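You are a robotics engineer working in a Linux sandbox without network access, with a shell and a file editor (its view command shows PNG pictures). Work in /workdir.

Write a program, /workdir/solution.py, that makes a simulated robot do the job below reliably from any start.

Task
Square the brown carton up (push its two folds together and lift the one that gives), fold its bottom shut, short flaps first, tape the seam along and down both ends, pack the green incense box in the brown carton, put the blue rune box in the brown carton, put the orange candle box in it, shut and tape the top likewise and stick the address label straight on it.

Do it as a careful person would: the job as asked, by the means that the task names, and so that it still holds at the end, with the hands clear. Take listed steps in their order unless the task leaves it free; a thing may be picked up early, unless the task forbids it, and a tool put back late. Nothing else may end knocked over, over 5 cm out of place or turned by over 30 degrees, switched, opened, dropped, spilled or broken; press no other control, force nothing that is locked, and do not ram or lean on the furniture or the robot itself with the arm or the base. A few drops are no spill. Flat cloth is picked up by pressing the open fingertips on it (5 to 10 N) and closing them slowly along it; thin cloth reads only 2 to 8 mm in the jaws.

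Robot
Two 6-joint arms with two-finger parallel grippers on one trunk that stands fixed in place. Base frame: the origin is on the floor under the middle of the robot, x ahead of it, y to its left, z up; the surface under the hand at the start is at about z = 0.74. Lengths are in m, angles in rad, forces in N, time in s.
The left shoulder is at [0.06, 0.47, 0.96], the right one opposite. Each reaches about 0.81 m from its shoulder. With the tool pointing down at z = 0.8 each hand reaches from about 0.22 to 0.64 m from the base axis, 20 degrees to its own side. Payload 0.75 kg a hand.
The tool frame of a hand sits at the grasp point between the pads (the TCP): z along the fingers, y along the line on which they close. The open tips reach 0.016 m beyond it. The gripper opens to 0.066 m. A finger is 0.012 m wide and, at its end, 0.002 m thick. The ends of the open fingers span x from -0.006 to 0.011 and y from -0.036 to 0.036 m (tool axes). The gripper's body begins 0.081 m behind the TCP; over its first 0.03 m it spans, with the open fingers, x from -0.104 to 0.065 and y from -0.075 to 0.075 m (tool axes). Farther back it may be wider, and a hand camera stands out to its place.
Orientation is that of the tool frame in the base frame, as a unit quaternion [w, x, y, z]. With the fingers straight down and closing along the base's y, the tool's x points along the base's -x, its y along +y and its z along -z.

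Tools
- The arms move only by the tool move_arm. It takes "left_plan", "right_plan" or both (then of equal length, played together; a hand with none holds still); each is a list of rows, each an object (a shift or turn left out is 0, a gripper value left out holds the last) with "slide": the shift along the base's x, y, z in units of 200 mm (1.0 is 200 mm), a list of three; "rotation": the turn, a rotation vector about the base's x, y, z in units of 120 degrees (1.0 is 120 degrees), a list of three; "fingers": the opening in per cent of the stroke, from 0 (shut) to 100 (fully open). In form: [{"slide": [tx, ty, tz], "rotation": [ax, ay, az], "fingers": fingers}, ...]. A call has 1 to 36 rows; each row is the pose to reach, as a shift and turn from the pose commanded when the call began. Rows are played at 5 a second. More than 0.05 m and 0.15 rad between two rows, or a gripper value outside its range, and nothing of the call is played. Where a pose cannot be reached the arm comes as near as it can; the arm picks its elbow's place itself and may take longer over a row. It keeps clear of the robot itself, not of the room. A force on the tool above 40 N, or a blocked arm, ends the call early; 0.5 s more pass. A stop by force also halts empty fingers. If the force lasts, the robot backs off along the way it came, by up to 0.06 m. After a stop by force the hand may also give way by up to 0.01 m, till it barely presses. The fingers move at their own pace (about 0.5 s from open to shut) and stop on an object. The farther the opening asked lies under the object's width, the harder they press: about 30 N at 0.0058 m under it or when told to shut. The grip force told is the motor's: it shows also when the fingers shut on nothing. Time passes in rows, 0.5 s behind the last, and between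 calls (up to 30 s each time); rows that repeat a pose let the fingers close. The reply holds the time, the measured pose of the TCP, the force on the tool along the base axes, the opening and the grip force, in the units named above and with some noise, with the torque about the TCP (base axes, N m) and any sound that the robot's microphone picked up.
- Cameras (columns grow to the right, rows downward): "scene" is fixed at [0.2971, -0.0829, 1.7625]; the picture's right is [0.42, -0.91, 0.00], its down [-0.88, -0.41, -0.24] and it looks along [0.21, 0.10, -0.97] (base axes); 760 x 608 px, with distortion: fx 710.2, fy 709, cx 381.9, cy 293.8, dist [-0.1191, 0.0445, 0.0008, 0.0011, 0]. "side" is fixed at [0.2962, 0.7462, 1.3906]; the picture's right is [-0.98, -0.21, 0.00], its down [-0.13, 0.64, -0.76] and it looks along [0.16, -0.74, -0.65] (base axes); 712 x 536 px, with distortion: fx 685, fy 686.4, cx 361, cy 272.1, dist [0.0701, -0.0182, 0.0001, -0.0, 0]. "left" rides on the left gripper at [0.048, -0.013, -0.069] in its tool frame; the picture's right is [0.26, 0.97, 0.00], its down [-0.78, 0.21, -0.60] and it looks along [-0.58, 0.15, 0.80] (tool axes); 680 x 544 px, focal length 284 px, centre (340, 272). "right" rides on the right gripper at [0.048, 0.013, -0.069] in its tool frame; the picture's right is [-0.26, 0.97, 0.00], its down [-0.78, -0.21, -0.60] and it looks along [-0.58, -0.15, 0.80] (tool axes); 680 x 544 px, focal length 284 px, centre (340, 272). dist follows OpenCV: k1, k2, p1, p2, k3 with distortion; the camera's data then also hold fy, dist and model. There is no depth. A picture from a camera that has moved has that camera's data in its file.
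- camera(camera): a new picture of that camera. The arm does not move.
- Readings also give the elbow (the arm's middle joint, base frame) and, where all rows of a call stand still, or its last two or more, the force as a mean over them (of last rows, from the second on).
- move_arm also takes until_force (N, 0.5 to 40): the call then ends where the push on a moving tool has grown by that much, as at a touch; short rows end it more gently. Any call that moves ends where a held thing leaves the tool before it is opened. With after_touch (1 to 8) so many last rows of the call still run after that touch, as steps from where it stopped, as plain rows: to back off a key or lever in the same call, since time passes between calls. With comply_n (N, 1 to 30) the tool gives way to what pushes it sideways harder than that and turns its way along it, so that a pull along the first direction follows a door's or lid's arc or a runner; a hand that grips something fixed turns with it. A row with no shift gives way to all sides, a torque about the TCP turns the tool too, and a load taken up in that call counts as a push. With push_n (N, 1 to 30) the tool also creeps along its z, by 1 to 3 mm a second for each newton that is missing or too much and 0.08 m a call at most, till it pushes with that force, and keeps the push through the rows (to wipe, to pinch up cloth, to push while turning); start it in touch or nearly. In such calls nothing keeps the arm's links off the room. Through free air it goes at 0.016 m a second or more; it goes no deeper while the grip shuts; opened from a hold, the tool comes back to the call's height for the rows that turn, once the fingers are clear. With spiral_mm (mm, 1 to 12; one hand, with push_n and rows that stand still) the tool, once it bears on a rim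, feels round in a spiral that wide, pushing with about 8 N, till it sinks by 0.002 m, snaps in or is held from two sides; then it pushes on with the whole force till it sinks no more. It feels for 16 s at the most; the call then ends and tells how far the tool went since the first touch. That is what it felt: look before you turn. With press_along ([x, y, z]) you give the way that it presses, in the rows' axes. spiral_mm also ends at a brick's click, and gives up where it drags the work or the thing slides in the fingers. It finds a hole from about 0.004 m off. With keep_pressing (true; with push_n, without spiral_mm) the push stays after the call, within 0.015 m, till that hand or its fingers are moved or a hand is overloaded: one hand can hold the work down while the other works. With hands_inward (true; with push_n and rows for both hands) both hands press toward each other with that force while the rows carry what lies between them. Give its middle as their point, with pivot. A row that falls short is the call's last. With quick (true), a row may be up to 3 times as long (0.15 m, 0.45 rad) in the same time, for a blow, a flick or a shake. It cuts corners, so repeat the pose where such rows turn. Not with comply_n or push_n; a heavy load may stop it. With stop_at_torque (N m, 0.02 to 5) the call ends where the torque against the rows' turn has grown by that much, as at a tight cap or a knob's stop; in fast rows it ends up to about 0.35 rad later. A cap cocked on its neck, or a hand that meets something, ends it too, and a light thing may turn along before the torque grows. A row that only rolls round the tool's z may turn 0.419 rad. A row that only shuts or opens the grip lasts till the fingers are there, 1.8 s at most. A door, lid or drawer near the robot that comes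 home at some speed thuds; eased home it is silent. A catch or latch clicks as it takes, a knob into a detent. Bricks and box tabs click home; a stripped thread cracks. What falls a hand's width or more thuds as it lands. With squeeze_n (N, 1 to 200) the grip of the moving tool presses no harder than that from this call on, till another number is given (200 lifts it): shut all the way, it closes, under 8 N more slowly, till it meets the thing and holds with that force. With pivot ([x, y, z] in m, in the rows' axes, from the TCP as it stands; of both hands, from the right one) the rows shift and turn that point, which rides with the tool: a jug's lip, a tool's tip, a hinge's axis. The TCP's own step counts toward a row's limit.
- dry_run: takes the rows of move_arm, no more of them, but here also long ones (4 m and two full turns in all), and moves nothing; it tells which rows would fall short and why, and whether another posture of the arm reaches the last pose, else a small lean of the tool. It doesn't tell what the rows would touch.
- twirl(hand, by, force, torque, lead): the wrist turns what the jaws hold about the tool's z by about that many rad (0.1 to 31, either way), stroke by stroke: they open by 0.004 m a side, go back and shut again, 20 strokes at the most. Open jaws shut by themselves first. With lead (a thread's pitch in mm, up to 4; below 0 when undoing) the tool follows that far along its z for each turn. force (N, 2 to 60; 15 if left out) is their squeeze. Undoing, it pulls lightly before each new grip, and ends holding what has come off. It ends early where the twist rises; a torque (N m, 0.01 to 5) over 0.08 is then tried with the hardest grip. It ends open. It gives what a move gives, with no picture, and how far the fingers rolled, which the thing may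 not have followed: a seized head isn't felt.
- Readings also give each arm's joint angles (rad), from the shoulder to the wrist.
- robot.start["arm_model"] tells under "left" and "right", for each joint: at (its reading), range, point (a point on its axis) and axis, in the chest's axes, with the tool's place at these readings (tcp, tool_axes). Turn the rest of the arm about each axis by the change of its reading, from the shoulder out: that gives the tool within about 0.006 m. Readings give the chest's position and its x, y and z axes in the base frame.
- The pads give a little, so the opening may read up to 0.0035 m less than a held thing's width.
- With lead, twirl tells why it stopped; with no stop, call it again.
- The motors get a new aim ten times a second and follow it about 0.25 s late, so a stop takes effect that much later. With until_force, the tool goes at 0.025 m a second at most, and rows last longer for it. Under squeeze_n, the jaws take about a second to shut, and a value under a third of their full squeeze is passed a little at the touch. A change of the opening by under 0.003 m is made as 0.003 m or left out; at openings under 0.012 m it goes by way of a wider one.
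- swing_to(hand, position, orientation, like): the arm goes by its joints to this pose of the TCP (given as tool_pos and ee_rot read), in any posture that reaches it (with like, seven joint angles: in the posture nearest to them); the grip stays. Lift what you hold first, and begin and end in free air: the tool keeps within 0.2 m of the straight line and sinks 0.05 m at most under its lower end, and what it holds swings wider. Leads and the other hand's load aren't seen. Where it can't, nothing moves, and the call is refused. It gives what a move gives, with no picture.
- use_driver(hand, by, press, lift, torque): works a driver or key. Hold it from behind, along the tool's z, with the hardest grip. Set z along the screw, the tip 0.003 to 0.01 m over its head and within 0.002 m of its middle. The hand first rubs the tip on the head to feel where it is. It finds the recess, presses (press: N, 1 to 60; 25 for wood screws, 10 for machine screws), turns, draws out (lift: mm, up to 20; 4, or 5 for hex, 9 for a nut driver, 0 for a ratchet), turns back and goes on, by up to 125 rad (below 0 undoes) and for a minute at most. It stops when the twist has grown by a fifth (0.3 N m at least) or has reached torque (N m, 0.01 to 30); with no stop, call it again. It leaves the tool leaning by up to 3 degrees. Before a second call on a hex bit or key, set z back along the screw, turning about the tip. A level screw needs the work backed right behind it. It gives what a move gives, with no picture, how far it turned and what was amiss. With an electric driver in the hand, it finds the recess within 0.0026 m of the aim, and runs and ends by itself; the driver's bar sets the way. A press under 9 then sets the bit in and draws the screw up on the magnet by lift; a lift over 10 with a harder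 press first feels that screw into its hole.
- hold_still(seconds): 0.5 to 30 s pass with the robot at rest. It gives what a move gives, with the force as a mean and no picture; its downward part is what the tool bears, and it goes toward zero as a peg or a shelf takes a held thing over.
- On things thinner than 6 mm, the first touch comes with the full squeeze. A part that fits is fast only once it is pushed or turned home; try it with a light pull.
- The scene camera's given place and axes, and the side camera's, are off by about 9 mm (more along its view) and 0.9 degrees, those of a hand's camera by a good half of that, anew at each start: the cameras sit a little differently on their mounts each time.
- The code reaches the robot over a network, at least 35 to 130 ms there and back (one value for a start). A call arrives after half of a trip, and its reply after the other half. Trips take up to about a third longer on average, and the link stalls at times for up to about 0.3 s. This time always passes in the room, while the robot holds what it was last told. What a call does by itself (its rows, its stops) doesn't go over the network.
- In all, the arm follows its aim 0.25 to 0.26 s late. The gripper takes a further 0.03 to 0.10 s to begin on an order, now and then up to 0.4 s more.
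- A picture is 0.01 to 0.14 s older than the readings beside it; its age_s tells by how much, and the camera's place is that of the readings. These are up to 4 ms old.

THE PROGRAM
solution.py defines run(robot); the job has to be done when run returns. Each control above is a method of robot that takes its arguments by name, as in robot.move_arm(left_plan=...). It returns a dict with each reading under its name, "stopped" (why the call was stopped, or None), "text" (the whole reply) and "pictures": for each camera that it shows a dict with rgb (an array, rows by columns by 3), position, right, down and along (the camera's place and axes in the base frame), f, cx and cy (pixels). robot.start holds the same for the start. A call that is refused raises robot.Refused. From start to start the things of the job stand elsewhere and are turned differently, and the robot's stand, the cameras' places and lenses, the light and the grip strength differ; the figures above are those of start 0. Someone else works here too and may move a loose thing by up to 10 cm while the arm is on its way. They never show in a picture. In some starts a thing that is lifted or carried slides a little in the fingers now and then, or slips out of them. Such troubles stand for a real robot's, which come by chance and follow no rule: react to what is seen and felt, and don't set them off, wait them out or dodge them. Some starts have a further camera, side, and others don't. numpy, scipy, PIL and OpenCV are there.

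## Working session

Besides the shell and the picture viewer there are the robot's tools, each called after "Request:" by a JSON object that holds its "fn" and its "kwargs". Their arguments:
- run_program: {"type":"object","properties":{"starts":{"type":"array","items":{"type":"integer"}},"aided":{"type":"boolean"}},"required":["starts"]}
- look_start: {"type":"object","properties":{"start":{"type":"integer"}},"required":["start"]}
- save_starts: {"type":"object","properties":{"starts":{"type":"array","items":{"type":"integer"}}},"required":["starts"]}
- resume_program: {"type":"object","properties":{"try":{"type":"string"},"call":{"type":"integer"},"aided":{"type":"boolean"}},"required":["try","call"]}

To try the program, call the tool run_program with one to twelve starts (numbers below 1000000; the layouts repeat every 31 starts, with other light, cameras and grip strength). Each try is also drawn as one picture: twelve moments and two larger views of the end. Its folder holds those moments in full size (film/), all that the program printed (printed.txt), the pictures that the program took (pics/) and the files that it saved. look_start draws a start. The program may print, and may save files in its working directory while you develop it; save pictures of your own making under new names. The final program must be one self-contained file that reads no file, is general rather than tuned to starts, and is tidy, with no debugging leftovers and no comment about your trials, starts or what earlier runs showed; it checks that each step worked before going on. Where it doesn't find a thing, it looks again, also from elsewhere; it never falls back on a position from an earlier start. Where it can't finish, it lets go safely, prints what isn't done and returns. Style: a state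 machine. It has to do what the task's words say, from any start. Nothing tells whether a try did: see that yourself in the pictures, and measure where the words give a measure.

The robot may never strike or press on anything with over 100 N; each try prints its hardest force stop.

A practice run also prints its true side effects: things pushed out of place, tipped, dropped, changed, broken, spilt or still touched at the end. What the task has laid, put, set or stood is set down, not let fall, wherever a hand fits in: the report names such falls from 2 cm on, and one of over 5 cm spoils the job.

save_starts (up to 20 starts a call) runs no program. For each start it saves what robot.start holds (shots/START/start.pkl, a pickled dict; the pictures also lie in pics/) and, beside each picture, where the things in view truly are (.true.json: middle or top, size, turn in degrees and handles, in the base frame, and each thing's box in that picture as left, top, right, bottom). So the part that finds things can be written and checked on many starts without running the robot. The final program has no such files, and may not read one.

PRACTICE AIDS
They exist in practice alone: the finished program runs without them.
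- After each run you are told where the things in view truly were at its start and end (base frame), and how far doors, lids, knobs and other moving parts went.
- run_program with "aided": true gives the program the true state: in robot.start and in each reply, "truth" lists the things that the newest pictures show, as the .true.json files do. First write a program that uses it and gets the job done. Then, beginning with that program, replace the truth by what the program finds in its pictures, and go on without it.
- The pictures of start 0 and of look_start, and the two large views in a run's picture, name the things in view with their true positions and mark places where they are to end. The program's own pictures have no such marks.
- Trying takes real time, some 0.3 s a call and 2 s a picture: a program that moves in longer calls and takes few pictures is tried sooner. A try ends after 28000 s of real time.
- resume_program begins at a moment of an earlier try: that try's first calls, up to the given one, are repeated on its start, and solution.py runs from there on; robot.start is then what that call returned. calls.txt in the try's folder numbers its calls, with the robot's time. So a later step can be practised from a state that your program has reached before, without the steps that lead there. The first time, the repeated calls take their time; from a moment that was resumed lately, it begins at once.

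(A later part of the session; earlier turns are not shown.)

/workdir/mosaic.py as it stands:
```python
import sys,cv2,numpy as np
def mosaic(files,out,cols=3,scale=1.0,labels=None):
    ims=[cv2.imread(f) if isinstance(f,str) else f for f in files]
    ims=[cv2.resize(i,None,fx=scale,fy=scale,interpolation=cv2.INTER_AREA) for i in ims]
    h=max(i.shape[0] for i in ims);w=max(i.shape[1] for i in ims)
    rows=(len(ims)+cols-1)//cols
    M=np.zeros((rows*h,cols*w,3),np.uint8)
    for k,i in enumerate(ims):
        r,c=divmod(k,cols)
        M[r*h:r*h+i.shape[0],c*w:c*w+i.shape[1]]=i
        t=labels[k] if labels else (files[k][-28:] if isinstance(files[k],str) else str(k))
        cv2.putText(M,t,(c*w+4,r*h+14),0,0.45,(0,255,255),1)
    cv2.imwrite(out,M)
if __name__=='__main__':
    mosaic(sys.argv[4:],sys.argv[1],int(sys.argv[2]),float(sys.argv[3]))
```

View /workdir/v/m.png

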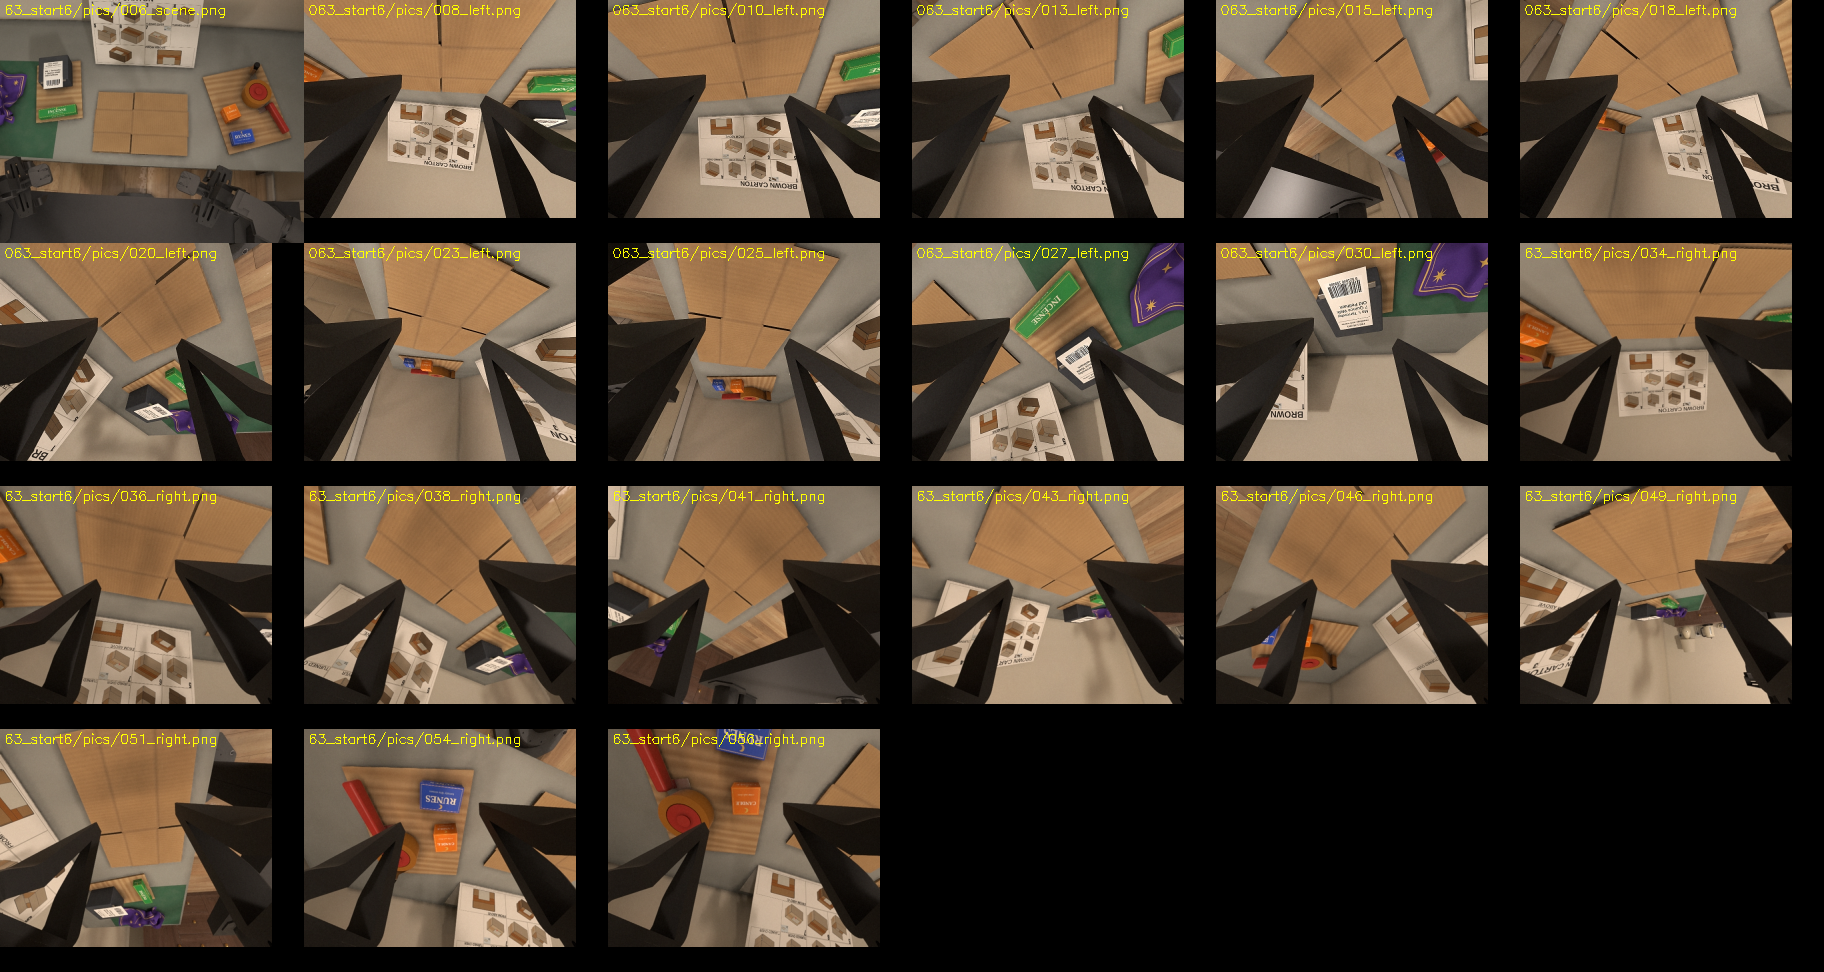

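Request:
{"fn": "run_program", "kwargs": {"starts": [31,32,34,36,40,44,48,53,56,59], "aided": true}}

```text
start 31: the program ran to its end; ended at 79 s after 47 calls; force stops 0; side effects: none; picture: runs/064_start31/film.png
truly, at the start (base frame, m): brown carton middle [0.465, 0.085, 0.742], turned -90.0 degrees; green incense box middle [0.509, 0.244, 0.762], turned 0.0 degrees; brown carton inside top [0.42, 0.085, 0.818], turned -90.0 degrees; blue rune box middle [0.422, -0.314, 0.765], turned -114.0 degrees; orange candle box middle [0.521, -0.332, 0.774], turned -103.0 degrees; address label middle [0.516, 0.379, 0.824], turned -3.0 degrees; brown carton left bottom flap middle [0.38, 0.12, 0.748], turned to 0.0 degrees (shut 90.0, open 0.0); brown carton left wall middle [0.465, 0.12, 0.748], turned to 2.0 degrees (shut 90.0, open 0.0); brown carton front bottom flap middle [0.376, 0.085, 0.742], turned to 0.0 degrees (shut 90.0, open 0.0); brown carton back bottom flap middle [0.376, -0.065, 0.751], turned to 0.0 degrees (shut 90.0, open 0.0); brown carton back wall middle [0.465, -0.065, 0.751], turned to 178.0 degrees (shut 90.0, open 0.0); brown carton left top flap middle [0.55, 0.12, 0.748], turned to 0.0 degrees (shut 90.0, open 0.0); order board middle [0.514, 0.344, 0.744], turned -3.0 degrees; label feeder middle [0.517, 0.405, 0.786], turned -3.0 degrees; brown carton front top flap middle [0.554, 0.085, 0.742], turned to 0.0 degrees (shut 90.0, open 0.0); brown carton back top flap middle [0.554, -0.065, 0.751], turned to 0.0 degrees (shut 90.0, open 0.0)
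truly, at the end (base frame, m): brown carton middle [0.465, 0.085, 0.742], turned -90.0 degrees; green incense box middle [0.509, 0.244, 0.762], turned 0.0 degrees; brown carton inside top [0.42, 0.085, 0.818], turned -90.0 degrees; blue rune box middle [0.422, -0.314, 0.765], turned -114.0 degrees; orange candle box middle [0.521, -0.332, 0.774], turned -103.0 degrees; address label middle [0.516, 0.379, 0.824], turned -3.0 degrees; brown carton left bottom flap middle [0.38, 0.12, 0.748], turned to 0.0 degrees (shut 90.0, open 0.0); brown carton right bottom flap middle [0.38, -0.1, 0.744], turned to -0.0 degrees (shut 90.0, open 0.0); brown carton front bottom flap middle [0.376, 0.085, 0.742], turned to 0.0 degrees (shut 90.0, open 0.0); brown carton back bottom flap middle [0.376, -0.065, 0.751], turned to 0.0 degrees (shut 90.0, open 0.0); brown carton left wall middle [0.465, 0.12, 0.748], turned to 2.0 degrees (shut 90.0, open 0.0); brown carton right wall middle [0.465, -0.1, 0.744], turned to 2.0 degrees (shut 90.0, open 0.0); brown carton back wall middle [0.465, -0.065, 0.751], turned to 178.0 degrees (shut 90.0, open 0.0); order board middle [0.514, 0.344, 0.744], turned -3.0 degrees; label feeder middle [0.517, 0.405, 0.786], turned -3.0 degrees
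truly, parts that move: brown carton left bottom flap turns from 90 (shut) to 0 (open) degrees: 0 at the start, 0 to 0 on the way, 0 at the end; brown carton left wall turns from 90 (shut) to 0 (open) degrees: 2 at the start, 2 to 2 on the way, 2 at the end; brown carton front bottom flap turns from 90 (shut) to 0 (open) degrees: 0 at the start, 0 to 0 on the way, 0 at the end; brown carton back bottom flap turns from 90 (shut) to 0 (open) degrees: 0 at the start, 0 to 0 on the way, 0 at the end; brown carton back wall turns from 90 (shut) to 0 (open) degrees: 178 at the start, 178 to 178 on the way, 178 at the end; brown carton left top flap turns from 90 (shut) to 0 (open) degrees: 0 at the start, 0 to 0 on the way, 0 at the end; brown carton front top flap turns from 90 (shut) to 0 (open) degrees: 0 at the start, 0 to 0 on the way, 0 at the end; brown carton back top flap turns from 90 (shut) to 0 (open) degrees: 0 at the start, 0 to 0 on the way, 0 at the end

start 32: the program ran to its end; ended at 83 s after 53 calls; force stops 0; side effects: none; picture: runs/064_start32/film.png
truly, at the start (base frame, m): brown carton middle [0.417, 0.01, 0.742], turned -81.0 degrees; green incense box middle [0.516, 0.255, 0.762], turned -3.0 degrees; brown carton inside top [0.373, 0.003, 0.818], turned -81.0 degrees; blue rune box middle [0.658, -0.465, 0.765], turned 96.0 degrees; orange candle box middle [0.563, -0.499, 0.774], turned 107.0 degrees; address label middle [0.53, 0.389, 0.824], turned -6.0 degrees; brown carton back bottom flap middle [0.353, -0.152, 0.751], turned to 0.0 degrees (shut 90.0, open 0.0); brown carton back wall middle [0.441, -0.138, 0.751], turned to 178.0 degrees (shut 90.0, open 0.0); brown carton back top flap middle [0.529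, -0.123, 0.751], turned to 0.0 degrees (shut 90.0, open 0.0); red tape gun middle [0.516, -0.36, 0.778], turned -159.0 degrees; brown carton left bottom flap middle [0.327, 0.031, 0.748], turned to 0.0 degrees (shut 90.0, open 0.0); brown carton front bottom flap middle [0.329, -0.004, 0.742], turned to 0.0 degrees (shut 90.0, open 0.0); brown carton left wall middle [0.411, 0.045, 0.748], turned to 2.0 degrees (shut 90.0, open 0.0); brown carton front top flap middle [0.504, 0.025, 0.742], turned to 0.0 degrees (shut 90.0, open 0.0); brown carton left top flap middle [0.495, 0.059, 0.748], turned to 0.0 degrees (shut 90.0, open 0.0); tape gun board middle [0.527, -0.42, 0.744], turned 101.0 degrees
truly, at the end (base frame, m): brown carton middle [0.417, 0.01, 0.742], turned -81.0 degrees; green incense box middle [0.516, 0.255, 0.762], turned -3.0 degrees; brown carton inside top [0.373, 0.003, 0.818], turned -81.0 degrees; blue rune box middle [0.658, -0.465, 0.765], turned 96.0 degrees; orange candle box middle [0.563, -0.499, 0.774], turned 107.0 degrees; address label middle [0.53, 0.389, 0.824], turned -6.0 degrees; brown carton back bottom flap middle [0.353, -0.152, 0.751], turned to 0.0 degrees (shut 90.0, open 0.0); brown carton right bottom flap middle [0.363, -0.186, 0.744], turned to -0.0 degrees (shut 90.0, open 0.0); brown carton left bottom flap middle [0.327, 0.031, 0.748], turned to 0.0 degrees (shut 90.0, open 0.0); brown carton back wall middle [0.441, -0.138, 0.751], turned to 178.0 degrees (shut 90.0, open 0.0); brown carton front bottom flap middle [0.329, -0.004, 0.742], turned to 0.0 degrees (shut 90.0, open 0.0); brown carton left wall middle [0.411, 0.045, 0.748], turned to 2.0 degrees (shut 90.0, open 0.0); red tape gun middle [0.516,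 -0.36, 0.778], turned -159.0 degrees; brown carton left top flap middle [0.495, 0.059, 0.748], turned to 0.0 degrees (shut 90.0, open 0.0); brown carton back top flap middle [0.529, -0.123, 0.751], turned to 0.0 degrees (shut 90.0, open 0.0)
truly, parts that move: brown carton back bottom flap turns from 90 (shut) to 0 (open) degrees: 0 at the start, 0 to 0 on the way, 0 at the end; brown carton back wall turns from 90 (shut) to 0 (open) degrees: 178 at the start, 178 to 178 on the way, 178 at the end; brown carton back top flap turns from 90 (shut) to 0 (open) degrees: 0 at the start, 0 to 0 on the way, 0 at the end; brown carton left bottom flap turns from 90 (shut) to 0 (open) degrees: 0 at the start, 0 to 0 on the way, 0 at the end; brown carton front bottom flap turns from 90 (shut) to 0 (open) degrees: 0 at the start, 0 to 0 on the way, 0 at the end; brown carton left wall turns from 90 (shut) to 0 (open) degrees: 2 at the start, 2 to 2 on the way, 2 at the end; brown carton front top flap turns from 90 (shut) to 0 (open) degrees: 0 at the start, 0 to 0 on the way, 0 at the end; brown carton left top flap turns from 90 (shut) to 0 (open) degrees: 0 at the start, 0 to 0 on the way, 0 at the end

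start 34: the program ran to its end; ended at 77 s after 49 calls; force stops 0; side effects: none; picture: runs/064_start34/film.png
truly, at the start (base frame, m): brown carton middle [0.464, 0.03, 0.742], turned -87.0 degrees; green incense box middle [0.411, 0.354, 0.762], turned -97.0 degrees; brown carton inside top [0.42, 0.027, 0.818], turned -87.0 degrees; blue rune box middle [0.507, -0.586, 0.765], turned 12.0 degrees; orange candle box middle [0.464, -0.494, 0.774], turned 23.0 degrees; address label middle [0.543, 0.33, 0.824], turned -100.0 degrees; brown carton back bottom flap middle [0.383, -0.124, 0.751], turned to 0.0 degrees (shut 90.0, open 0.0); brown carton back wall middle [0.471, -0.12, 0.751], turned to 178.0 degrees (shut 90.0, open 0.0); brown carton back top flap middle [0.56, -0.116, 0.751], turned to 0.0 degrees (shut 90.0, open 0.0); brown carton left bottom flap middle [0.378, 0.061, 0.748], turned to 0.0 degrees (shut 90.0, open 0.0); red tape gun middle [0.598, -0.434, 0.778], turned 117.0 degrees; brown carton front bottom flap middle [0.376, 0.025, 0.742], turned to 0.0 degrees (shut 90.0, open 0.0); brown carton left wall middle [0.463, 0.065, 0.748], turned to 2.0 degrees (shut 90.0, open 0.0); tape gun board middle [0.54, -0.451, 0.744], turned 17.0 degrees; brown carton left top flap middle [0.548, 0.069, 0.748], turned to 0.0 degrees (shut 90.0, open 0.0); brown carton front top flap middle [0.553, 0.034, 0.742], turned to 0.0 degrees (shut 90.0, open 0.0)
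truly, at the end (base frame, m): brown carton middle [0.464, 0.03, 0.742], turned -87.0 degrees; green incense box middle [0.411, 0.354, 0.762], turned -97.0 degrees; brown carton inside top [0.42, 0.027, 0.818], turned -87.0 degrees; blue rune box middle [0.507, -0.586, 0.765], turned 12.0 degrees; orange candle box middle [0.464, -0.494, 0.774], turned 23.0 degrees; address label middle [0.543, 0.33, 0.824], turned -100.0 degrees; brown carton right bottom flap middle [0.388, -0.159, 0.744], turned to -0.0 degrees (shut 90.0, open 0.0); brown carton back bottom flap middle [0.383, -0.124, 0.751], turned to 0.0 degrees (shut 90.0, open 0.0); brown carton left bottom flap middle [0.378, 0.061, 0.748], turned to 0.0 degrees (shut 90.0, open 0.0); brown carton front bottom flap middle [0.376, 0.025, 0.742], turned to 0.0 degrees (shut 90.0, open 0.0); brown carton back wall middle [0.471, -0.12, 0.751], turned to 178.0 degrees (shut 90.0, open 0.0); brown carton left wall middle [0.463, 0.065, 0.748], turned to 2.0 degrees (shut 90.0, open 0.0); order board middle [0.509, 0.336, 0.744], turned -100.0 degrees
truly, parts that move: brown carton back bottom flap turns from 90 (shut) to 0 (open) degrees: 0 at the start, 0 to 0 on the way, 0 at the end; brown carton back wall turns from 90 (shut) to 0 (open) degrees: 178 at the start, 178 to 178 on the way, 178 at the end; brown carton back top flap turns from 90 (shut) to 0 (open) degrees: 0 at the start, 0 to 0 on the way, 0 at the end; brown carton left bottom flap turns from 90 (shut) to 0 (open) degrees: 0 at the start, 0 to 0 on the way, 0 at the end; brown carton front bottom flap turns from 90 (shut) to 0 (open) degrees: 0 at the start, 0 to 0 on the way, 0 at the end; brown carton left wall turns from 90 (shut) to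 0 (open) degrees: 2 at the start, 2 to 2 on the way, 2 at the end; brown carton left top flap turns from 90 (shut) to 0 (open) degrees: 0 at the start, 0 to 0 on the way, 0 at the end; brown carton front top flap turns from 90 (shut) to 0 (open) degrees: 0 at the start, 0 to 0 on the way, 0 at the end

start 36: the program ran to its end; ended at 83 s after 49 calls; force stops 0; side effects: none; picture: runs/064_start36/film.png
truly, at the start (base frame, m): brown carton middle [0.481, 0.077, 0.742], turned -90.0 degrees; green incense box middle [0.415, 0.385, 0.762], turned -87.0 degrees; brown carton inside top [0.437, 0.077, 0.818], turned -90.0 degrees; blue rune box middle [0.721, -0.392, 0.765], turned 105.0 degrees; orange candle box middle [0.633, -0.441, 0.774], turned 116.0 degrees; address label middle [0.55, 0.385, 0.824], turned -90.0 degrees; brown carton left bottom flap middle [0.396, 0.113, 0.748], turned to 0.0 degrees (shut 90.0, open 0.0); brown carton front bottom flap middle [0.392, 0.077, 0.742], turned to 0.0 degrees (shut 90.0, open 0.0); brown carton left wall middle [0.481, 0.112, 0.748], turned to 2.0 degrees (shut 90.0, open 0.0); brown carton back bottom flap middle [0.392, -0.072, 0.751], turned to 0.0 degrees (shut 90.0, open 0.0); label feeder middle [0.576, 0.385, 0.786], turned -90.0 degrees; order board middle [0.515, 0.385, 0.744], turned -90.0 degrees; brown carton left top flap middle [0.566, 0.112, 0.748], turned to 0.0 degrees (shut 90.0, open 0.0); brown carton back wall middle [0.481, -0.073, 0.751], turned to 178.0 degrees (shut 90.0, open 0.0); brown carton front top flap middle [0.57, 0.077, 0.742], turned to 0.0 degrees (shut 90.0, open 0.0)
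truly, at the end (base frame, m): brown carton middle [0.481, 0.077, 0.742], turned -90.0 degrees; green incense box middle [0.415, 0.385, 0.762], turned -87.0 degrees; brown carton inside top [0.437, 0.077, 0.818], turned -90.0 degrees; blue rune box middle [0.721, -0.392, 0.765], turned 105.0 degrees; orange candle box middle [0.633, -0.441, 0.774], turned 116.0 degrees; address label middle [0.55, 0.385, 0.824], turned -90.0 degrees; brown carton left bottom flap middle [0.396, 0.113, 0.748], turned to 0.0 degrees (shut 90.0, open 0.0); brown carton right bottom flap middle [0.396, -0.108, 0.744], turned to -0.0 degrees (shut 90.0, open 0.0); brown carton back bottom flap middle [0.392, -0.072, 0.751], turned to 0.0 degrees (shut 90.0, open 0.0); brown carton front bottom flap middle [0.392, 0.077, 0.742], turned to 0.0 degrees (shut 90.0, open 0.0); brown carton left wall middle [0.481, 0.112, 0.748], turned to 2.0 degrees (shut 90.0, open 0.0); brown carton right wall middle [0.481, -0.108, 0.744], turned to 2.0 degrees (shut 90.0, open 0.0); brown carton back wall middle [0.481, -0.073, 0.751], turned to 178.0 degrees (shut 90.0, open 0.0); red tape gun middle [0.564, -0.31, 0.778], turned -150.0 degrees; order board middle [0.515, 0.385, 0.744], turned -90.0 degrees
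truly, parts that move: brown carton left bottom flap turns from 90 (shut) to 0 (open) degrees: 0 at the start, 0 to 0 on the way, 0 at the end; brown carton front bottom flap turns from 90 (shut) to 0 (open) degrees: 0 at the start, 0 to 0 on the way, 0 at the end; brown carton left wall turns from 90 (shut) to 0 (open) degrees: 2 at the start, 2 to 2 on the way, 2 at the end; brown carton back bottom flap turns from 90 (shut) to 0 (open) degrees: 0 at the start, 0 to 0 on the way, 0 at the end; brown carton left top flap turns from 90 (shut) to 0 (open) degrees: 0 at the start, 0 to 0 on the way, 0 at the end; brown carton back wall turns from 90 (shut) to 0 (open) degrees: 178 at the start, 178 to 178 on the way, 178 at the end; brown carton front top flap turns from 90 (shut) to 0 (open) degrees: 0 at the start, 0 to 0 on the way, 0 at the end; brown carton back top flap turns from 90 (shut) to 0 (open) degrees: 0 at the start, 0 to 0 on the way, 0 at the end

start 40: the program ran to its end; ended at 85 s after 53 calls; force stops 0; side effects: none; picture: runs/064_start40/film.png
truly, at the start (base frame, m): brown carton middle [0.44, 0.048, 0.742], turned -79.0 degrees; green incense box middle [0.534, 0.221, 0.762], turned 1.0 degrees; brown carton inside top [0.396, 0.04, 0.818], turned -79.0 degrees; blue rune box middle [0.595, -0.504, 0.765], turned 80.0 degrees; orange candle box middle [0.494, -0.509, 0.774], turned 91.0 degrees; address label middle [0.539, 0.356, 0.824], turned -2.0 degrees; brown carton left bottom flap middle [0.35, 0.066, 0.748], turned to 0.0 degrees (shut 90.0, open 0.0); brown carton front bottom flap middle [0.353, 0.031, 0.742], turned to 0.0 degrees (shut 90.0, open 0.0); brown carton left wall middle [0.433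, 0.083, 0.748], turned to 2.0 degrees (shut 90.0, open 0.0); brown carton back bottom flap middle [0.382, -0.116, 0.751], turned to 0.0 degrees (shut 90.0, open 0.0); brown carton back wall middle [0.469, -0.099, 0.751], turned to 178.0 degrees (shut 90.0, open 0.0); brown carton left top flap middle [0.517, 0.099, 0.748], turned to 0.0 degrees (shut 90.0, open 0.0); brown carton front top flap middle [0.527, 0.066, 0.742], turned to 0.0 degrees (shut 90.0, open 0.0); red tape gun middle [0.489, -0.362, 0.778], turned -175.0 degrees; brown carton back top flap middle [0.556, -0.081, 0.751], turned to 0.0 degrees (shut 90.0, open 0.0); tape gun board middle [0.482, -0.423, 0.744], turned 85.0 degrees
truly, at the end (base frame, m): brown carton middle [0.44, 0.048, 0.742], turned -79.0 degrees; green incense box middle [0.534, 0.221, 0.762], turned 1.0 degrees; brown carton inside top [0.396, 0.04, 0.818], turned -79.0 degrees; blue rune box middle [0.595, -0.504, 0.765], turned 80.0 degrees; orange candle box middle [0.494, -0.509, 0.774], turned 91.0 degrees; address label middle [0.539, 0.356, 0.824], turned -2.0 degrees; brown carton left bottom flap middle [0.35, 0.066, 0.748], turned to 0.0 degrees (shut 90.0, open 0.0); brown carton back bottom flap middle [0.382, -0.116, 0.751], turned to 0.0 degrees (shut 90.0, open 0.0); brown carton right bottom flap middle [0.393, -0.15, 0.744], turned to -0.0 degrees (shut 90.0, open 0.0); brown carton front bottom flap middle [0.353, 0.031, 0.742], turned to 0.0 degrees (shut 90.0, open 0.0); brown carton left wall middle [0.433, 0.083, 0.748], turned to 2.0 degrees (shut 90.0, open 0.0); red tape gun middle [0.489, -0.362, 0.778], turned -175.0 degrees; brown carton back wall middle [0.469, -0.099, 0.751], turned to 178.0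 degrees (shut 90.0, open 0.0); brown carton left top flap middle [0.517, 0.099, 0.748], turned to 0.0 degrees (shut 90.0, open 0.0)
truly, parts that move: brown carton left bottom flap turns from 90 (shut) to 0 (open) degrees: 0 at the start, 0 to 0 on the way, 0 at the end; brown carton front bottom flap turns from 90 (shut) to 0 (open) degrees: 0 at the start, 0 to 0 on the way, 0 at the end; brown carton left wall turns from 90 (shut) to 0 (open) degrees: 2 at the start, 2 to 2 on the way, 2 at the end; brown carton back bottom flap turns from 90 (shut) to 0 (open) degrees: 0 at the start, 0 to 0 on the way, 0 at the end; brown carton back wall turns from 90 (shut) to 0 (open) degrees: 178 at the start, 178 to 178 on the way, 178 at the end; brown carton left top flap turns from 90 (shut) to 0 (open) degrees: 0 at the start, 0 to 0 on the way, 0 at the end; brown carton front top flap turns from 90 (shut) to 0 (open) degrees: 0 at the start, 0 to 0 on the way, 0 at the end; brown carton back top flap turns from 90 (shut) to 0 (open) degrees: 0 at the start, 0 to 0 on the way, 0 at the end

start 44: the program ran to its end; ended at 79 s after 49 calls; force stops 0; side effects: none; picture: runs/064_start44/film.png
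truly, at the start (base frame, m): brown carton middle [0.465, 0.085, 0.742], turned -90.0 degrees; green incense box middle [0.408, 0.453, 0.762], turned -174.0 degrees; brown carton inside top [0.42, 0.085, 0.818], turned -90.0 degrees; blue rune box middle [0.663, -0.45, 0.765], turned 102.0 degrees; orange candle box middle [0.572, -0.493, 0.774], turned 113.0 degrees; address label middle [0.416, 0.318, 0.824], turned -177.0 degrees; label feeder middle [0.418, 0.292, 0.786], turned -177.0 degrees; brown carton left bottom flap middle [0.38, 0.12, 0.748], turned to 0.0 degrees (shut 90.0, open 0.0); brown carton left wall middle [0.465, 0.12, 0.748], turned to 2.0 degrees (shut 90.0, open 0.0); order board middle [0.414, 0.353, 0.744], turned -177.0 degrees; brown carton front bottom flap middle [0.376, 0.085, 0.742], turned to 0.0 degrees (shut 90.0, open 0.0); brown carton back bottom flap middle [0.376, -0.065, 0.751], turned to 0.0 degrees (shut 90.0, open 0.0); brown carton left top flap middle [0.55, 0.12, 0.748], turned to 0.0 degrees (shut 90.0, open 0.0); brown carton front top flap middle [0.554, 0.085, 0.742], turned to 0.0 degrees (shut 90.0, open 0.0); brown carton back wall middle [0.465, -0.065, 0.751], turned to 178.0 degrees (shut 90.0, open 0.0); brown carton back top flap middle [0.554, -0.065, 0.751], turned to 0.0 degrees (shut 90.0, open 0.0)
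truly, at the end (base frame, m): brown carton middle [0.465, 0.085, 0.742], turned -90.0 degrees; green incense box middle [0.408, 0.453, 0.762], turned -174.0 degrees; brown carton inside top [0.42, 0.085, 0.818], turned -90.0 degrees; blue rune box middle [0.663, -0.45, 0.765], turned 102.0 degrees; orange candle box middle [0.572, -0.493, 0.774], turned 113.0 degrees; address label middle [0.416, 0.318, 0.824], turned -177.0 degrees; label feeder middle [0.418, 0.292, 0.786], turned -177.0 degrees; brown carton left bottom flap middle [0.38, 0.12, 0.748], turned to 0.0 degrees (shut 90.0, open 0.0); brown carton right bottom flap middle [0.38, -0.1, 0.744], turned to -0.0 degrees (shut 90.0, open 0.0); brown carton back bottom flap middle [0.376, -0.065, 0.751], turned to 0.0 degrees (shut 90.0, open 0.0); brown carton front bottom flap middle [0.376, 0.085, 0.742], turned to 0.0 degrees (shut 90.0, open 0.0); order board middle [0.414, 0.353, 0.744], turned -177.0 degrees; brown carton left wall middle [0.465, 0.12, 0.748], turned to 2.0 degrees (shut 90.0, open 0.0); brown carton right wall middle [0.465, -0.1, 0.744], turned to 2.0 degrees (shut 90.0, open 0.0); brown carton back wall middle [0.465, -0.065, 0.751], turned to 178.0 degrees (shut 90.0, open 0.0); red tape gun middle [0.511, -0.359, 0.778], turned -153.0 degrees
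truly, parts that move: brown carton left bottom flap turns from 90 (shut) to 0 (open) degrees: 0 at the start, 0 to 0 on the way, 0 at the end; brown carton left wall turns from 90 (shut) to 0 (open) degrees: 2 at the start, 2 to 2 on the way, 2 at the end; brown carton front bottom flap turns from 90 (shut) to 0 (open) degrees: 0 at the start, 0 to 0 on the way, 0 at the end; brown carton back bottom flap turns from 90 (shut) to 0 (open) degrees: 0 at the start, 0 to 0 on the way, 0 at the end; brown carton left top flap turns from 90 (shut) to 0 (open) degrees: 0 at the start, 0 to 0 on the way, 0 at the end; brown carton front top flap turns from 90 (shut) to 0 (open) degrees: 0 at the start, 0 to 0 on the way, 0 at the end; brown carton back wall turns from 90 (shut) to 0 (open) degrees: 178 at the start, 178 to 178 on the way, 178 at the end; brown carton back top flap turns from 90 (shut) to 0 (open) degrees: 0 at the start, 0 to 0 on the way, 0 at the end

start 48: the program ran to its end; ended at 93 s after 55 calls; force stops 0; side effects: none; picture: runs/064_start48/film.png
truly, at the start (base frame, m): brown carton middle [0.432, -0.016, 0.742], turned -112.0 degrees; green incense box middle [0.358, 0.227, 0.762], turned -2.0 degrees; brown carton inside top [0.39, 0.001, 0.818], turned -112.0 degrees; blue rune box middle [0.353, -0.384, 0.765], turned -87.0 degrees; orange candle box middle [0.45, -0.356, 0.774], turned -76.0 degrees; address label middle [0.371, 0.361, 0.824], turned -5.0 degrees; brown carton back bottom flap middle [0.293, -0.121, 0.751], turned to 0.0 degrees (shut 90.0, open 0.0); brown carton back wall middle [0.375, -0.155, 0.751], turned to 178.0 degrees (shut 90.0, open 0.0); brown carton left bottom flap middle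 [0.366, 0.049, 0.748], turned to 0.0 degrees (shut 90.0, open 0.0); brown carton back top flap middle [0.458, -0.188, 0.751], turned to 0.0 degrees (shut 90.0, open 0.0); brown carton front bottom flap middle [0.349, 0.018, 0.742], turned to 0.0 degrees (shut 90.0, open 0.0); brown carton left wall middle [0.445, 0.017, 0.748], turned to 2.0 degrees (shut 90.0, open 0.0); brown carton front top flap middle [0.514, -0.049, 0.742], turned to 0.0 degrees (shut 90.0, open 0.0); order board middle [0.368, 0.326, 0.744], turned -5.0 degrees; brown carton left top flap middle [0.524, -0.015, 0.748], turned to 0.0 degrees (shut 90.0, open 0.0); label feeder middle [0.374, 0.387, 0.786], turned -5.0 degrees
truly, at the end (base frame, m): brown carton middle [0.432, -0.016, 0.742], turned -112.0 degrees; green incense box middle [0.358, 0.227, 0.762], turned -2.0 degrees; brown carton inside top [0.39, 0.001, 0.818], turned -112.0 degrees; blue rune box middle [0.353, -0.384, 0.765], turned -87.0 degrees; orange candle box middle [0.45, -0.356, 0.774], turned -76.0 degrees; address label middle [0.371, 0.361, 0.824], turned -5.0 degrees; brown carton right bottom flap middle [0.283, -0.155, 0.744], turned to -0.0 degrees (shut 90.0, open 0.0); brown carton back bottom flap middle [0.293, -0.121, 0.751], turned to 0.0 degrees (shut 90.0, open 0.0); brown carton right wall middle [0.362, -0.187, 0.744], turned to 2.0 degrees (shut 90.0, open 0.0); brown carton back wall middle [0.375, -0.155, 0.751], turned to 178.0 degrees (shut 90.0, open 0.0); label feeder middle [0.374, 0.387, 0.786], turned -5.0 degrees; order board middle [0.368, 0.326, 0.744], turned -5.0 degrees; brown carton left bottom flap middle [0.366, 0.049, 0.748], turned to 0.0 degrees (shut 90.0, open 0.0); brown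 carton right top flap middle [0.441, -0.219, 0.744], turned to -0.0 degrees (shut 90.0, open 0.0); brown carton back top flap middle [0.458, -0.188, 0.751], turned to 0.0 degrees (shut 90.0, open 0.0); brown carton front bottom flap middle [0.349, 0.018, 0.742], turned to 0.0 degrees (shut 90.0, open 0.0)
truly, parts that move: brown carton back bottom flap turns from 90 (shut) to 0 (open) degrees: 0 at the start, 0 to 0 on the way, 0 at the end; brown carton back wall turns from 90 (shut) to 0 (open) degrees: 178 at the start, 178 to 178 on the way, 178 at the end; brown carton left bottom flap turns from 90 (shut) to 0 (open) degrees: 0 at the start, 0 to 0 on the way, 0 at the end; brown carton back top flap turns from 90 (shut) to 0 (open) degrees: 0 at the start, 0 to 0 on the way, 0 at the end; brown carton front bottom flap turns from 90 (shut) to 0 (open) degrees: 0 at the start, 0 to 0 on the way, 0 at the end; brown carton left wall turns from 90 (shut) to 0 (open) degrees: 2 at the start, 2 to 2 on the way, 2 at the end; brown carton front top flap turns from 90 (shut) to 0 (open) degrees: 0 at the start, 0 to 0 on the way, 0 at the end; brown carton left top flap turns from 90 (shut) to 0 (open) degrees: 0 at the start, 0 to 0 on the way, 0 at the end

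start 53: the program ran to its end; ended at 89 s after 57 calls; force stops 0; side effects: none; picture: runs/064_start53/film.png
truly, at the start (base frame, m): brown carton middle [0.379, 0.041, 0.742], turned -76.0 degrees; green incense box middle [0.368, 0.354, 0.762], turned -110.0 degrees; brown carton inside top [0.336, 0.03, 0.818], turned -76.0 degrees; blue rune box middle [0.503, -0.303, 0.765], turned 172.0 degrees; orange candle box middle [0.512, -0.404, 0.774], turned -177.0 degrees; address label middle [0.492, 0.302, 0.824], turned -113.0 degrees; label feeder middle [0.516, 0.292, 0.786], turned -113.0 degrees; order board middle [0.46, 0.315, 0.744], turned -113.0 degrees; brown carton back bottom flap middle [0.329, -0.126, 0.751], turned to 0.0 degrees (shut 90.0, open 0.0); brown carton left top flap middle [0.453, 0.096, 0.748], turned to 0.0 degrees (shut 90.0, open 0.0); brown carton back wall middle [0.415, -0.104, 0.751], turned to 178.0 degrees (shut 90.0, open 0.0); brown carton left wall middle [0.37, 0.075, 0.748], turned to 2.0 degrees (shut 90.0, open 0.0); brown carton front top flap middle [0.465, 0.063, 0.742], turned to 0.0 degrees (shut 90.0, open 0.0); brown carton front bottom flap middle [0.293, 0.02, 0.742], turned to 0.0 degrees (shut 90.0, open 0.0); brown carton left bottom flap middle [0.288, 0.055, 0.748], turned to 0.0 degrees (shut 90.0, open 0.0); brown carton back top flap middle [0.501, -0.083, 0.751], turned to 0.0 degrees (shut 90.0, open 0.0)
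truly, at the end (base frame, m): brown carton middle [0.379, 0.041, 0.742], turned -76.0 degrees; green incense box middle [0.368, 0.354, 0.762], turned -110.0 degrees; brown carton inside top [0.336, 0.03, 0.818], turned -76.0 degrees; blue rune box middle [0.503, -0.303, 0.765], turned 172.0 degrees; orange candle box middle [0.512, -0.404, 0.774], turned -177.0 degrees; address label middle [0.492, 0.302, 0.824], turned -113.0 degrees; brown carton back bottom flap middle [0.329, -0.126, 0.751], turned to 0.0 degrees (shut 90.0, open 0.0); brown carton left bottom flap middle [0.288, 0.055, 0.748], turned to 0.0 degrees (shut 90.0, open 0.0); brown carton front bottom flap middle [0.293, 0.02, 0.742], turned to 0.0 degrees (shut 90.0, open 0.0); brown carton left wall middle [0.37, 0.075, 0.748], turned to 2.0 degrees (shut 90.0, open 0.0); red tape gun middle [0.366, -0.415, 0.778], turned -83.0 degrees; brown carton back wall middle [0.415, -0.104, 0.751], turned to 178.0 degrees (shut 90.0, open 0.0); order board middle [0.46, 0.315, 0.744], turned -113.0 degrees; brown carton left top flap middle [0.453, 0.096, 0.748], turned to 0.0 degrees (shut 90.0, open 0.0); tape gun board middle [0.426, -0.419, 0.744], turned 177.0 degrees; label feeder middle [0.516, 0.292, 0.786], turned -113.0 degrees
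truly, parts that move: brown carton back bottom flap turns from 90 (shut) to 0 (open) degrees: 0 at the start, 0 to 0 on the way, 0 at the end; brown carton left top flap turns from 90 (shut) to 0 (open) degrees: 0 at the start, 0 to 0 on the way, 0 at the end; brown carton back wall turns from 90 (shut) to 0 (open) degrees: 178 at the start, 178 to 178 on the way, 178 at the end; brown carton left wall turns from 90 (shut) to 0 (open) degrees: 2 at the start, 2 to 2 on the way, 2 at the end; brown carton front top flap turns from 90 (shut) to 0 (open) degrees: 0 at the start, 0 to 0 on the way, 0 at the end; brown carton front bottom flap turns from 90 (shut) to 0 (open) degrees: 0 at the start, 0 to 0 on the way, 0 at the end; brown carton left bottom flap turns from 90 (shut) to 0 (open) degrees: 0 at the start, 0 to 0 on the way, 0 at the end; brown carton back top flap turns from 90 (shut) to 0 (open) degrees: 0 at the start, 0 to 0 on the way, 0 at the end

start 56: the program ran to its end; ended at 79 s after 47 calls; force stops 0; side effects: none; picture: runs/064_start56/film.png
truly, at the start (base frame, m): brown carton middle [0.465, 0.035, 0.742], turned -90.0 degrees; green incense box middle [0.365, 0.285, 0.762], turned -87.0 degrees; brown carton inside top [0.42, 0.035, 0.818], turned -90.0 degrees; blue rune box middle [0.455, -0.359, 0.765], turned -117.0 degrees; orange candle box middle [0.554, -0.382, 0.774], turned -106.0 degrees; address label middle [0.5, 0.285, 0.824], turned -90.0 degrees; brown carton back bottom flap middle [0.376, -0.115, 0.751], turned to 0.0 degrees (shut 90.0, open 0.0); brown carton left bottom flap middle [0.38, 0.07, 0.748], turned to 0.0 degrees (shut 90.0, open 0.0); brown carton back wall middle [0.465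, -0.115, 0.751], turned to 178.0 degrees (shut 90.0, open 0.0); brown carton front bottom flap middle [0.376, 0.035, 0.742], turned to 0.0 degrees (shut 90.0, open 0.0); brown carton left wall middle [0.465, 0.07, 0.748], turned to 2.0 degrees (shut 90.0, open 0.0); order board middle [0.465, 0.285, 0.744], turned -90.0 degrees; brown carton back top flap middle [0.554, -0.115, 0.751], turned to 0.0 degrees (shut 90.0, open 0.0); label feeder middle [0.526, 0.285, 0.786], turned -90.0 degrees; brown carton left top flap middle [0.55, 0.07, 0.748], turned to 0.0 degrees (shut 90.0, open 0.0); brown carton front top flap middle [0.554, 0.035, 0.742], turned to 0.0 degrees (shut 90.0, open 0.0)
truly, at the end (base frame, m): brown carton middle [0.465, 0.035, 0.742], turned -90.0 degrees; green incense box middle [0.365, 0.285, 0.762], turned -87.0 degrees; brown carton inside top [0.42, 0.035, 0.818], turned -90.0 degrees; blue rune box middle [0.455, -0.359, 0.765], turned -117.0 degrees; orange candle box middle [0.554, -0.382, 0.774], turned -106.0 degrees; address label middle [0.5, 0.285, 0.824], turned -90.0 degrees; brown carton right bottom flap middle [0.38, -0.15, 0.744], turned to -0.0 degrees (shut 90.0, open 0.0); brown carton back bottom flap middle [0.376, -0.115, 0.751], turned to 0.0 degrees (shut 90.0, open 0.0); brown carton left bottom flap middle [0.38, 0.07, 0.748], turned to 0.0 degrees (shut 90.0, open 0.0); brown carton front bottom flap middle [0.376, 0.035, 0.742], turned to 0.0 degrees (shut 90.0, open 0.0); order board middle [0.465, 0.285, 0.744], turned -90.0 degrees; brown carton back wall middle [0.465, -0.115, 0.751], turned to 178.0 degrees (shut 90.0, open 0.0); brown carton left wall middle [0.465, 0.07, 0.748], turned to 2.0 degrees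 (shut 90.0, open 0.0); label feeder middle [0.526, 0.285, 0.786], turned -90.0 degrees
truly, parts that move: brown carton back bottom flap turns from 90 (shut) to 0 (open) degrees: 0 at the start, 0 to 0 on the way, 0 at the end; brown carton left bottom flap turns from 90 (shut) to 0 (open) degrees: 0 at the start, 0 to 0 on the way, 0 at the end; brown carton back wall turns from 90 (shut) to 0 (open) degrees: 178 at the start, 178 to 178 on the way, 178 at the end; brown carton front bottom flap turns from 90 (shut) to 0 (open) degrees: 0 at the start, 0 to 0 on the way, 0 at the end; brown carton left wall turns from 90 (shut) to 0 (open) degrees: 2 at the start, 2 to 2 on the way, 2 at the end; brown carton back top flap turns from 90 (shut) to 0 (open) degrees: 0 at the start, 0 to 0 on the way, 0 at the end; brown carton left top flap turns from 90 (shut) to 0 (open) degrees: 0 at the start, 0 to 0 on the way, 0 at the end; brown carton front top flap turns from 90 (shut) to 0 (open) degrees: 0 at the start, 0 to 0 on the way, 0 at the end

start 59: the program ran to its end; ended at 91 s after 57 calls; force stops 0; side effects: none; picture: runs/064_start59/film.png
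truly, at the start (base frame, m): brown carton middle [0.331, 0.042, 0.742], turned -6.0 degrees; green incense box middle [0.309, 0.33, 0.762], turned -88.0 degrees; brown carton inside top [0.326, -0.002, 0.818], turned -6.0 degrees; blue rune box middle [0.309, -0.597, 0.765], turned -5.0 degrees; orange candle box middle [0.294, -0.497, 0.774], turned 6.0 degrees; address label middle [0.444, 0.329, 0.824], turned -91.0 degrees; red tape gun middle [0.44, -0.478, 0.778], turned 100.0 degrees; brown carton back bottom flap middle [0.47, -0.063, 0.751], turned to 0.0 degrees (shut 90.0, open 0.0); brown carton front bottom flap middle [0.321, -0.046, 0.742], turned to 0.0 degrees (shut 90.0, open 0.0); tape gun board middle [0.379, -0.477, 0.744], turned 0.0 degrees; brown carton left bottom flap middle [0.287, -0.039, 0.748], turned to 0.0 degrees (shut 90.0, open 0.0); brown carton left wall middle [0.296, 0.046, 0.748], turned to 2.0 degrees (shut 90.0, open 0.0); brown carton left top flap middle [0.306, 0.13, 0.748], turned to 0.0 degrees (shut 90.0, open 0.0); brown carton front top flap middle [0.341, 0.13, 0.742], turned to 0.0 degrees (shut 90.0, open 0.0); brown carton back wall middle [0.48, 0.025, 0.751], turned to 178.0 degrees (shut 90.0, open 0.0); brown carton back top flap middle [0.49, 0.114, 0.751], turned to 0.0 degrees (shut 90.0, open 0.0)
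truly, at the end (base frame, m): brown carton middle [0.331, 0.042, 0.742], turned -6.0 degrees; green incense box middle [0.309, 0.33, 0.762], turned -88.0 degrees; brown carton inside top [0.326, -0.002, 0.818], turned -6.0 degrees; blue rune box middle [0.309, -0.597, 0.765], turned -5.0 degrees; orange candle box middle [0.294, -0.497, 0.774], turned 6.0 degrees; address label middle [0.444, 0.329, 0.824], turned -91.0 degrees; brown carton left top flap middle [0.306, 0.13, 0.748], turned to 0.0 degrees (shut 90.0, open 0.0); brown carton front top flap middle [0.341, 0.13, 0.742], turned to 0.0 degrees (shut 90.0, open 0.0); brown carton left bottom flap middle [0.287, -0.039, 0.748], turned to 0.0 degrees (shut 90.0, open 0.0); brown carton left wall middle [0.296, 0.046, 0.748], turned to 2.0 degrees (shut 90.0, open 0.0); brown carton front bottom flap middle [0.321, -0.046, 0.742], turned to 0.0 degrees (shut 90.0, open 0.0); order board middle [0.409, 0.329, 0.744], turned -91.0 degrees; label feeder middle [0.47, 0.328, 0.786], turned -91.0 degrees; red tape gun middle [0.44, -0.478, 0.778], turned 100.0 degrees; brown carton back top flap middle [0.49, 0.114, 0.751], turned to 0.0 degrees (shut 90.0, open 0.0); tape gun board middle [0.379, -0.477, 0.744], turned 0.0 degrees
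truly, parts that move: brown carton back bottom flap turns from 90 (shut) to 0 (open) degrees: 0 at the start, 0 to 0 on the way, 0 at the end; brown carton front bottom flap turns from 90 (shut) to 0 (open) degrees: 0 at the start, 0 to 0 on the way, 0 at the end; brown carton left bottom flap turns from 90 (shut) to 0 (open) degrees: 0 at the start, 0 to 0 on the way, 0 at the end; brown carton left wall turns from 90 (shut) to 0 (open) degrees: 2 at the start, 2 to 2 on the way, 2 at the end; brown carton left top flap turns from 90 (shut) to 0 (open) degrees: 0 at the start, 0 to 0 on the way, 0 at the end; brown carton front top flap turns from 90 (shut) to 0 (open) degrees: 0 at the start, 0 to 0 on the way, 0 at the end; brown carton back wall turns from 90 (shut) to 0 (open) degrees: 178 at the start, 178 to 178 on the way, 178 at the end; brown carton back top flap turns from 90 (shut) to 0 (open) degrees: 0 at the start, 0 to 0 on the way, 0 at the end
```

```bash
cd /workdir; for d in $(ls -d runs/* | tail -10); do echo $d $(grep -c True $d/log.txt) $(grep -v True $d/log.txt | tail -2 | cut -c1-200); done; python3 mosaic.py v/m.png 4 0.62 $(for d in $(ls -d runs/* | tail -11); do ls $d/pics/*scene.png | tail -1; done); ls runs/063_start6/pics | head -12; head -12 runs/063_start6/calls.txt | cut -c1-150
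```

```text
runs/064_start31 20
runs/064_start32 21
runs/064_start34 21
runs/064_start36 21
runs/064_start40 21
runs/064_start44 21
runs/064_start48 20
runs/064_start53 21
runs/064_start56 20
runs/064_start59 21
000_left.json
000_left.png
000_right.json
000_right.png
000_scene.json
000_scene.png
000_side.json
000_side.png
006_scene.json
006_scene.png
008_left.json
008_left.png
1 1.0 s swing_to
2 1.8 s swing_to
3 5.5 s move_arm
4 8.9 s move_arm
5 8.9 s camera
6 11.8 s move_arm
7 11.9 s camera
8 13.5 s move_arm
9 13.5 s camera
10 15.0 s move_arm
11 15.0 s camera
12 18.8 s move_arm
```

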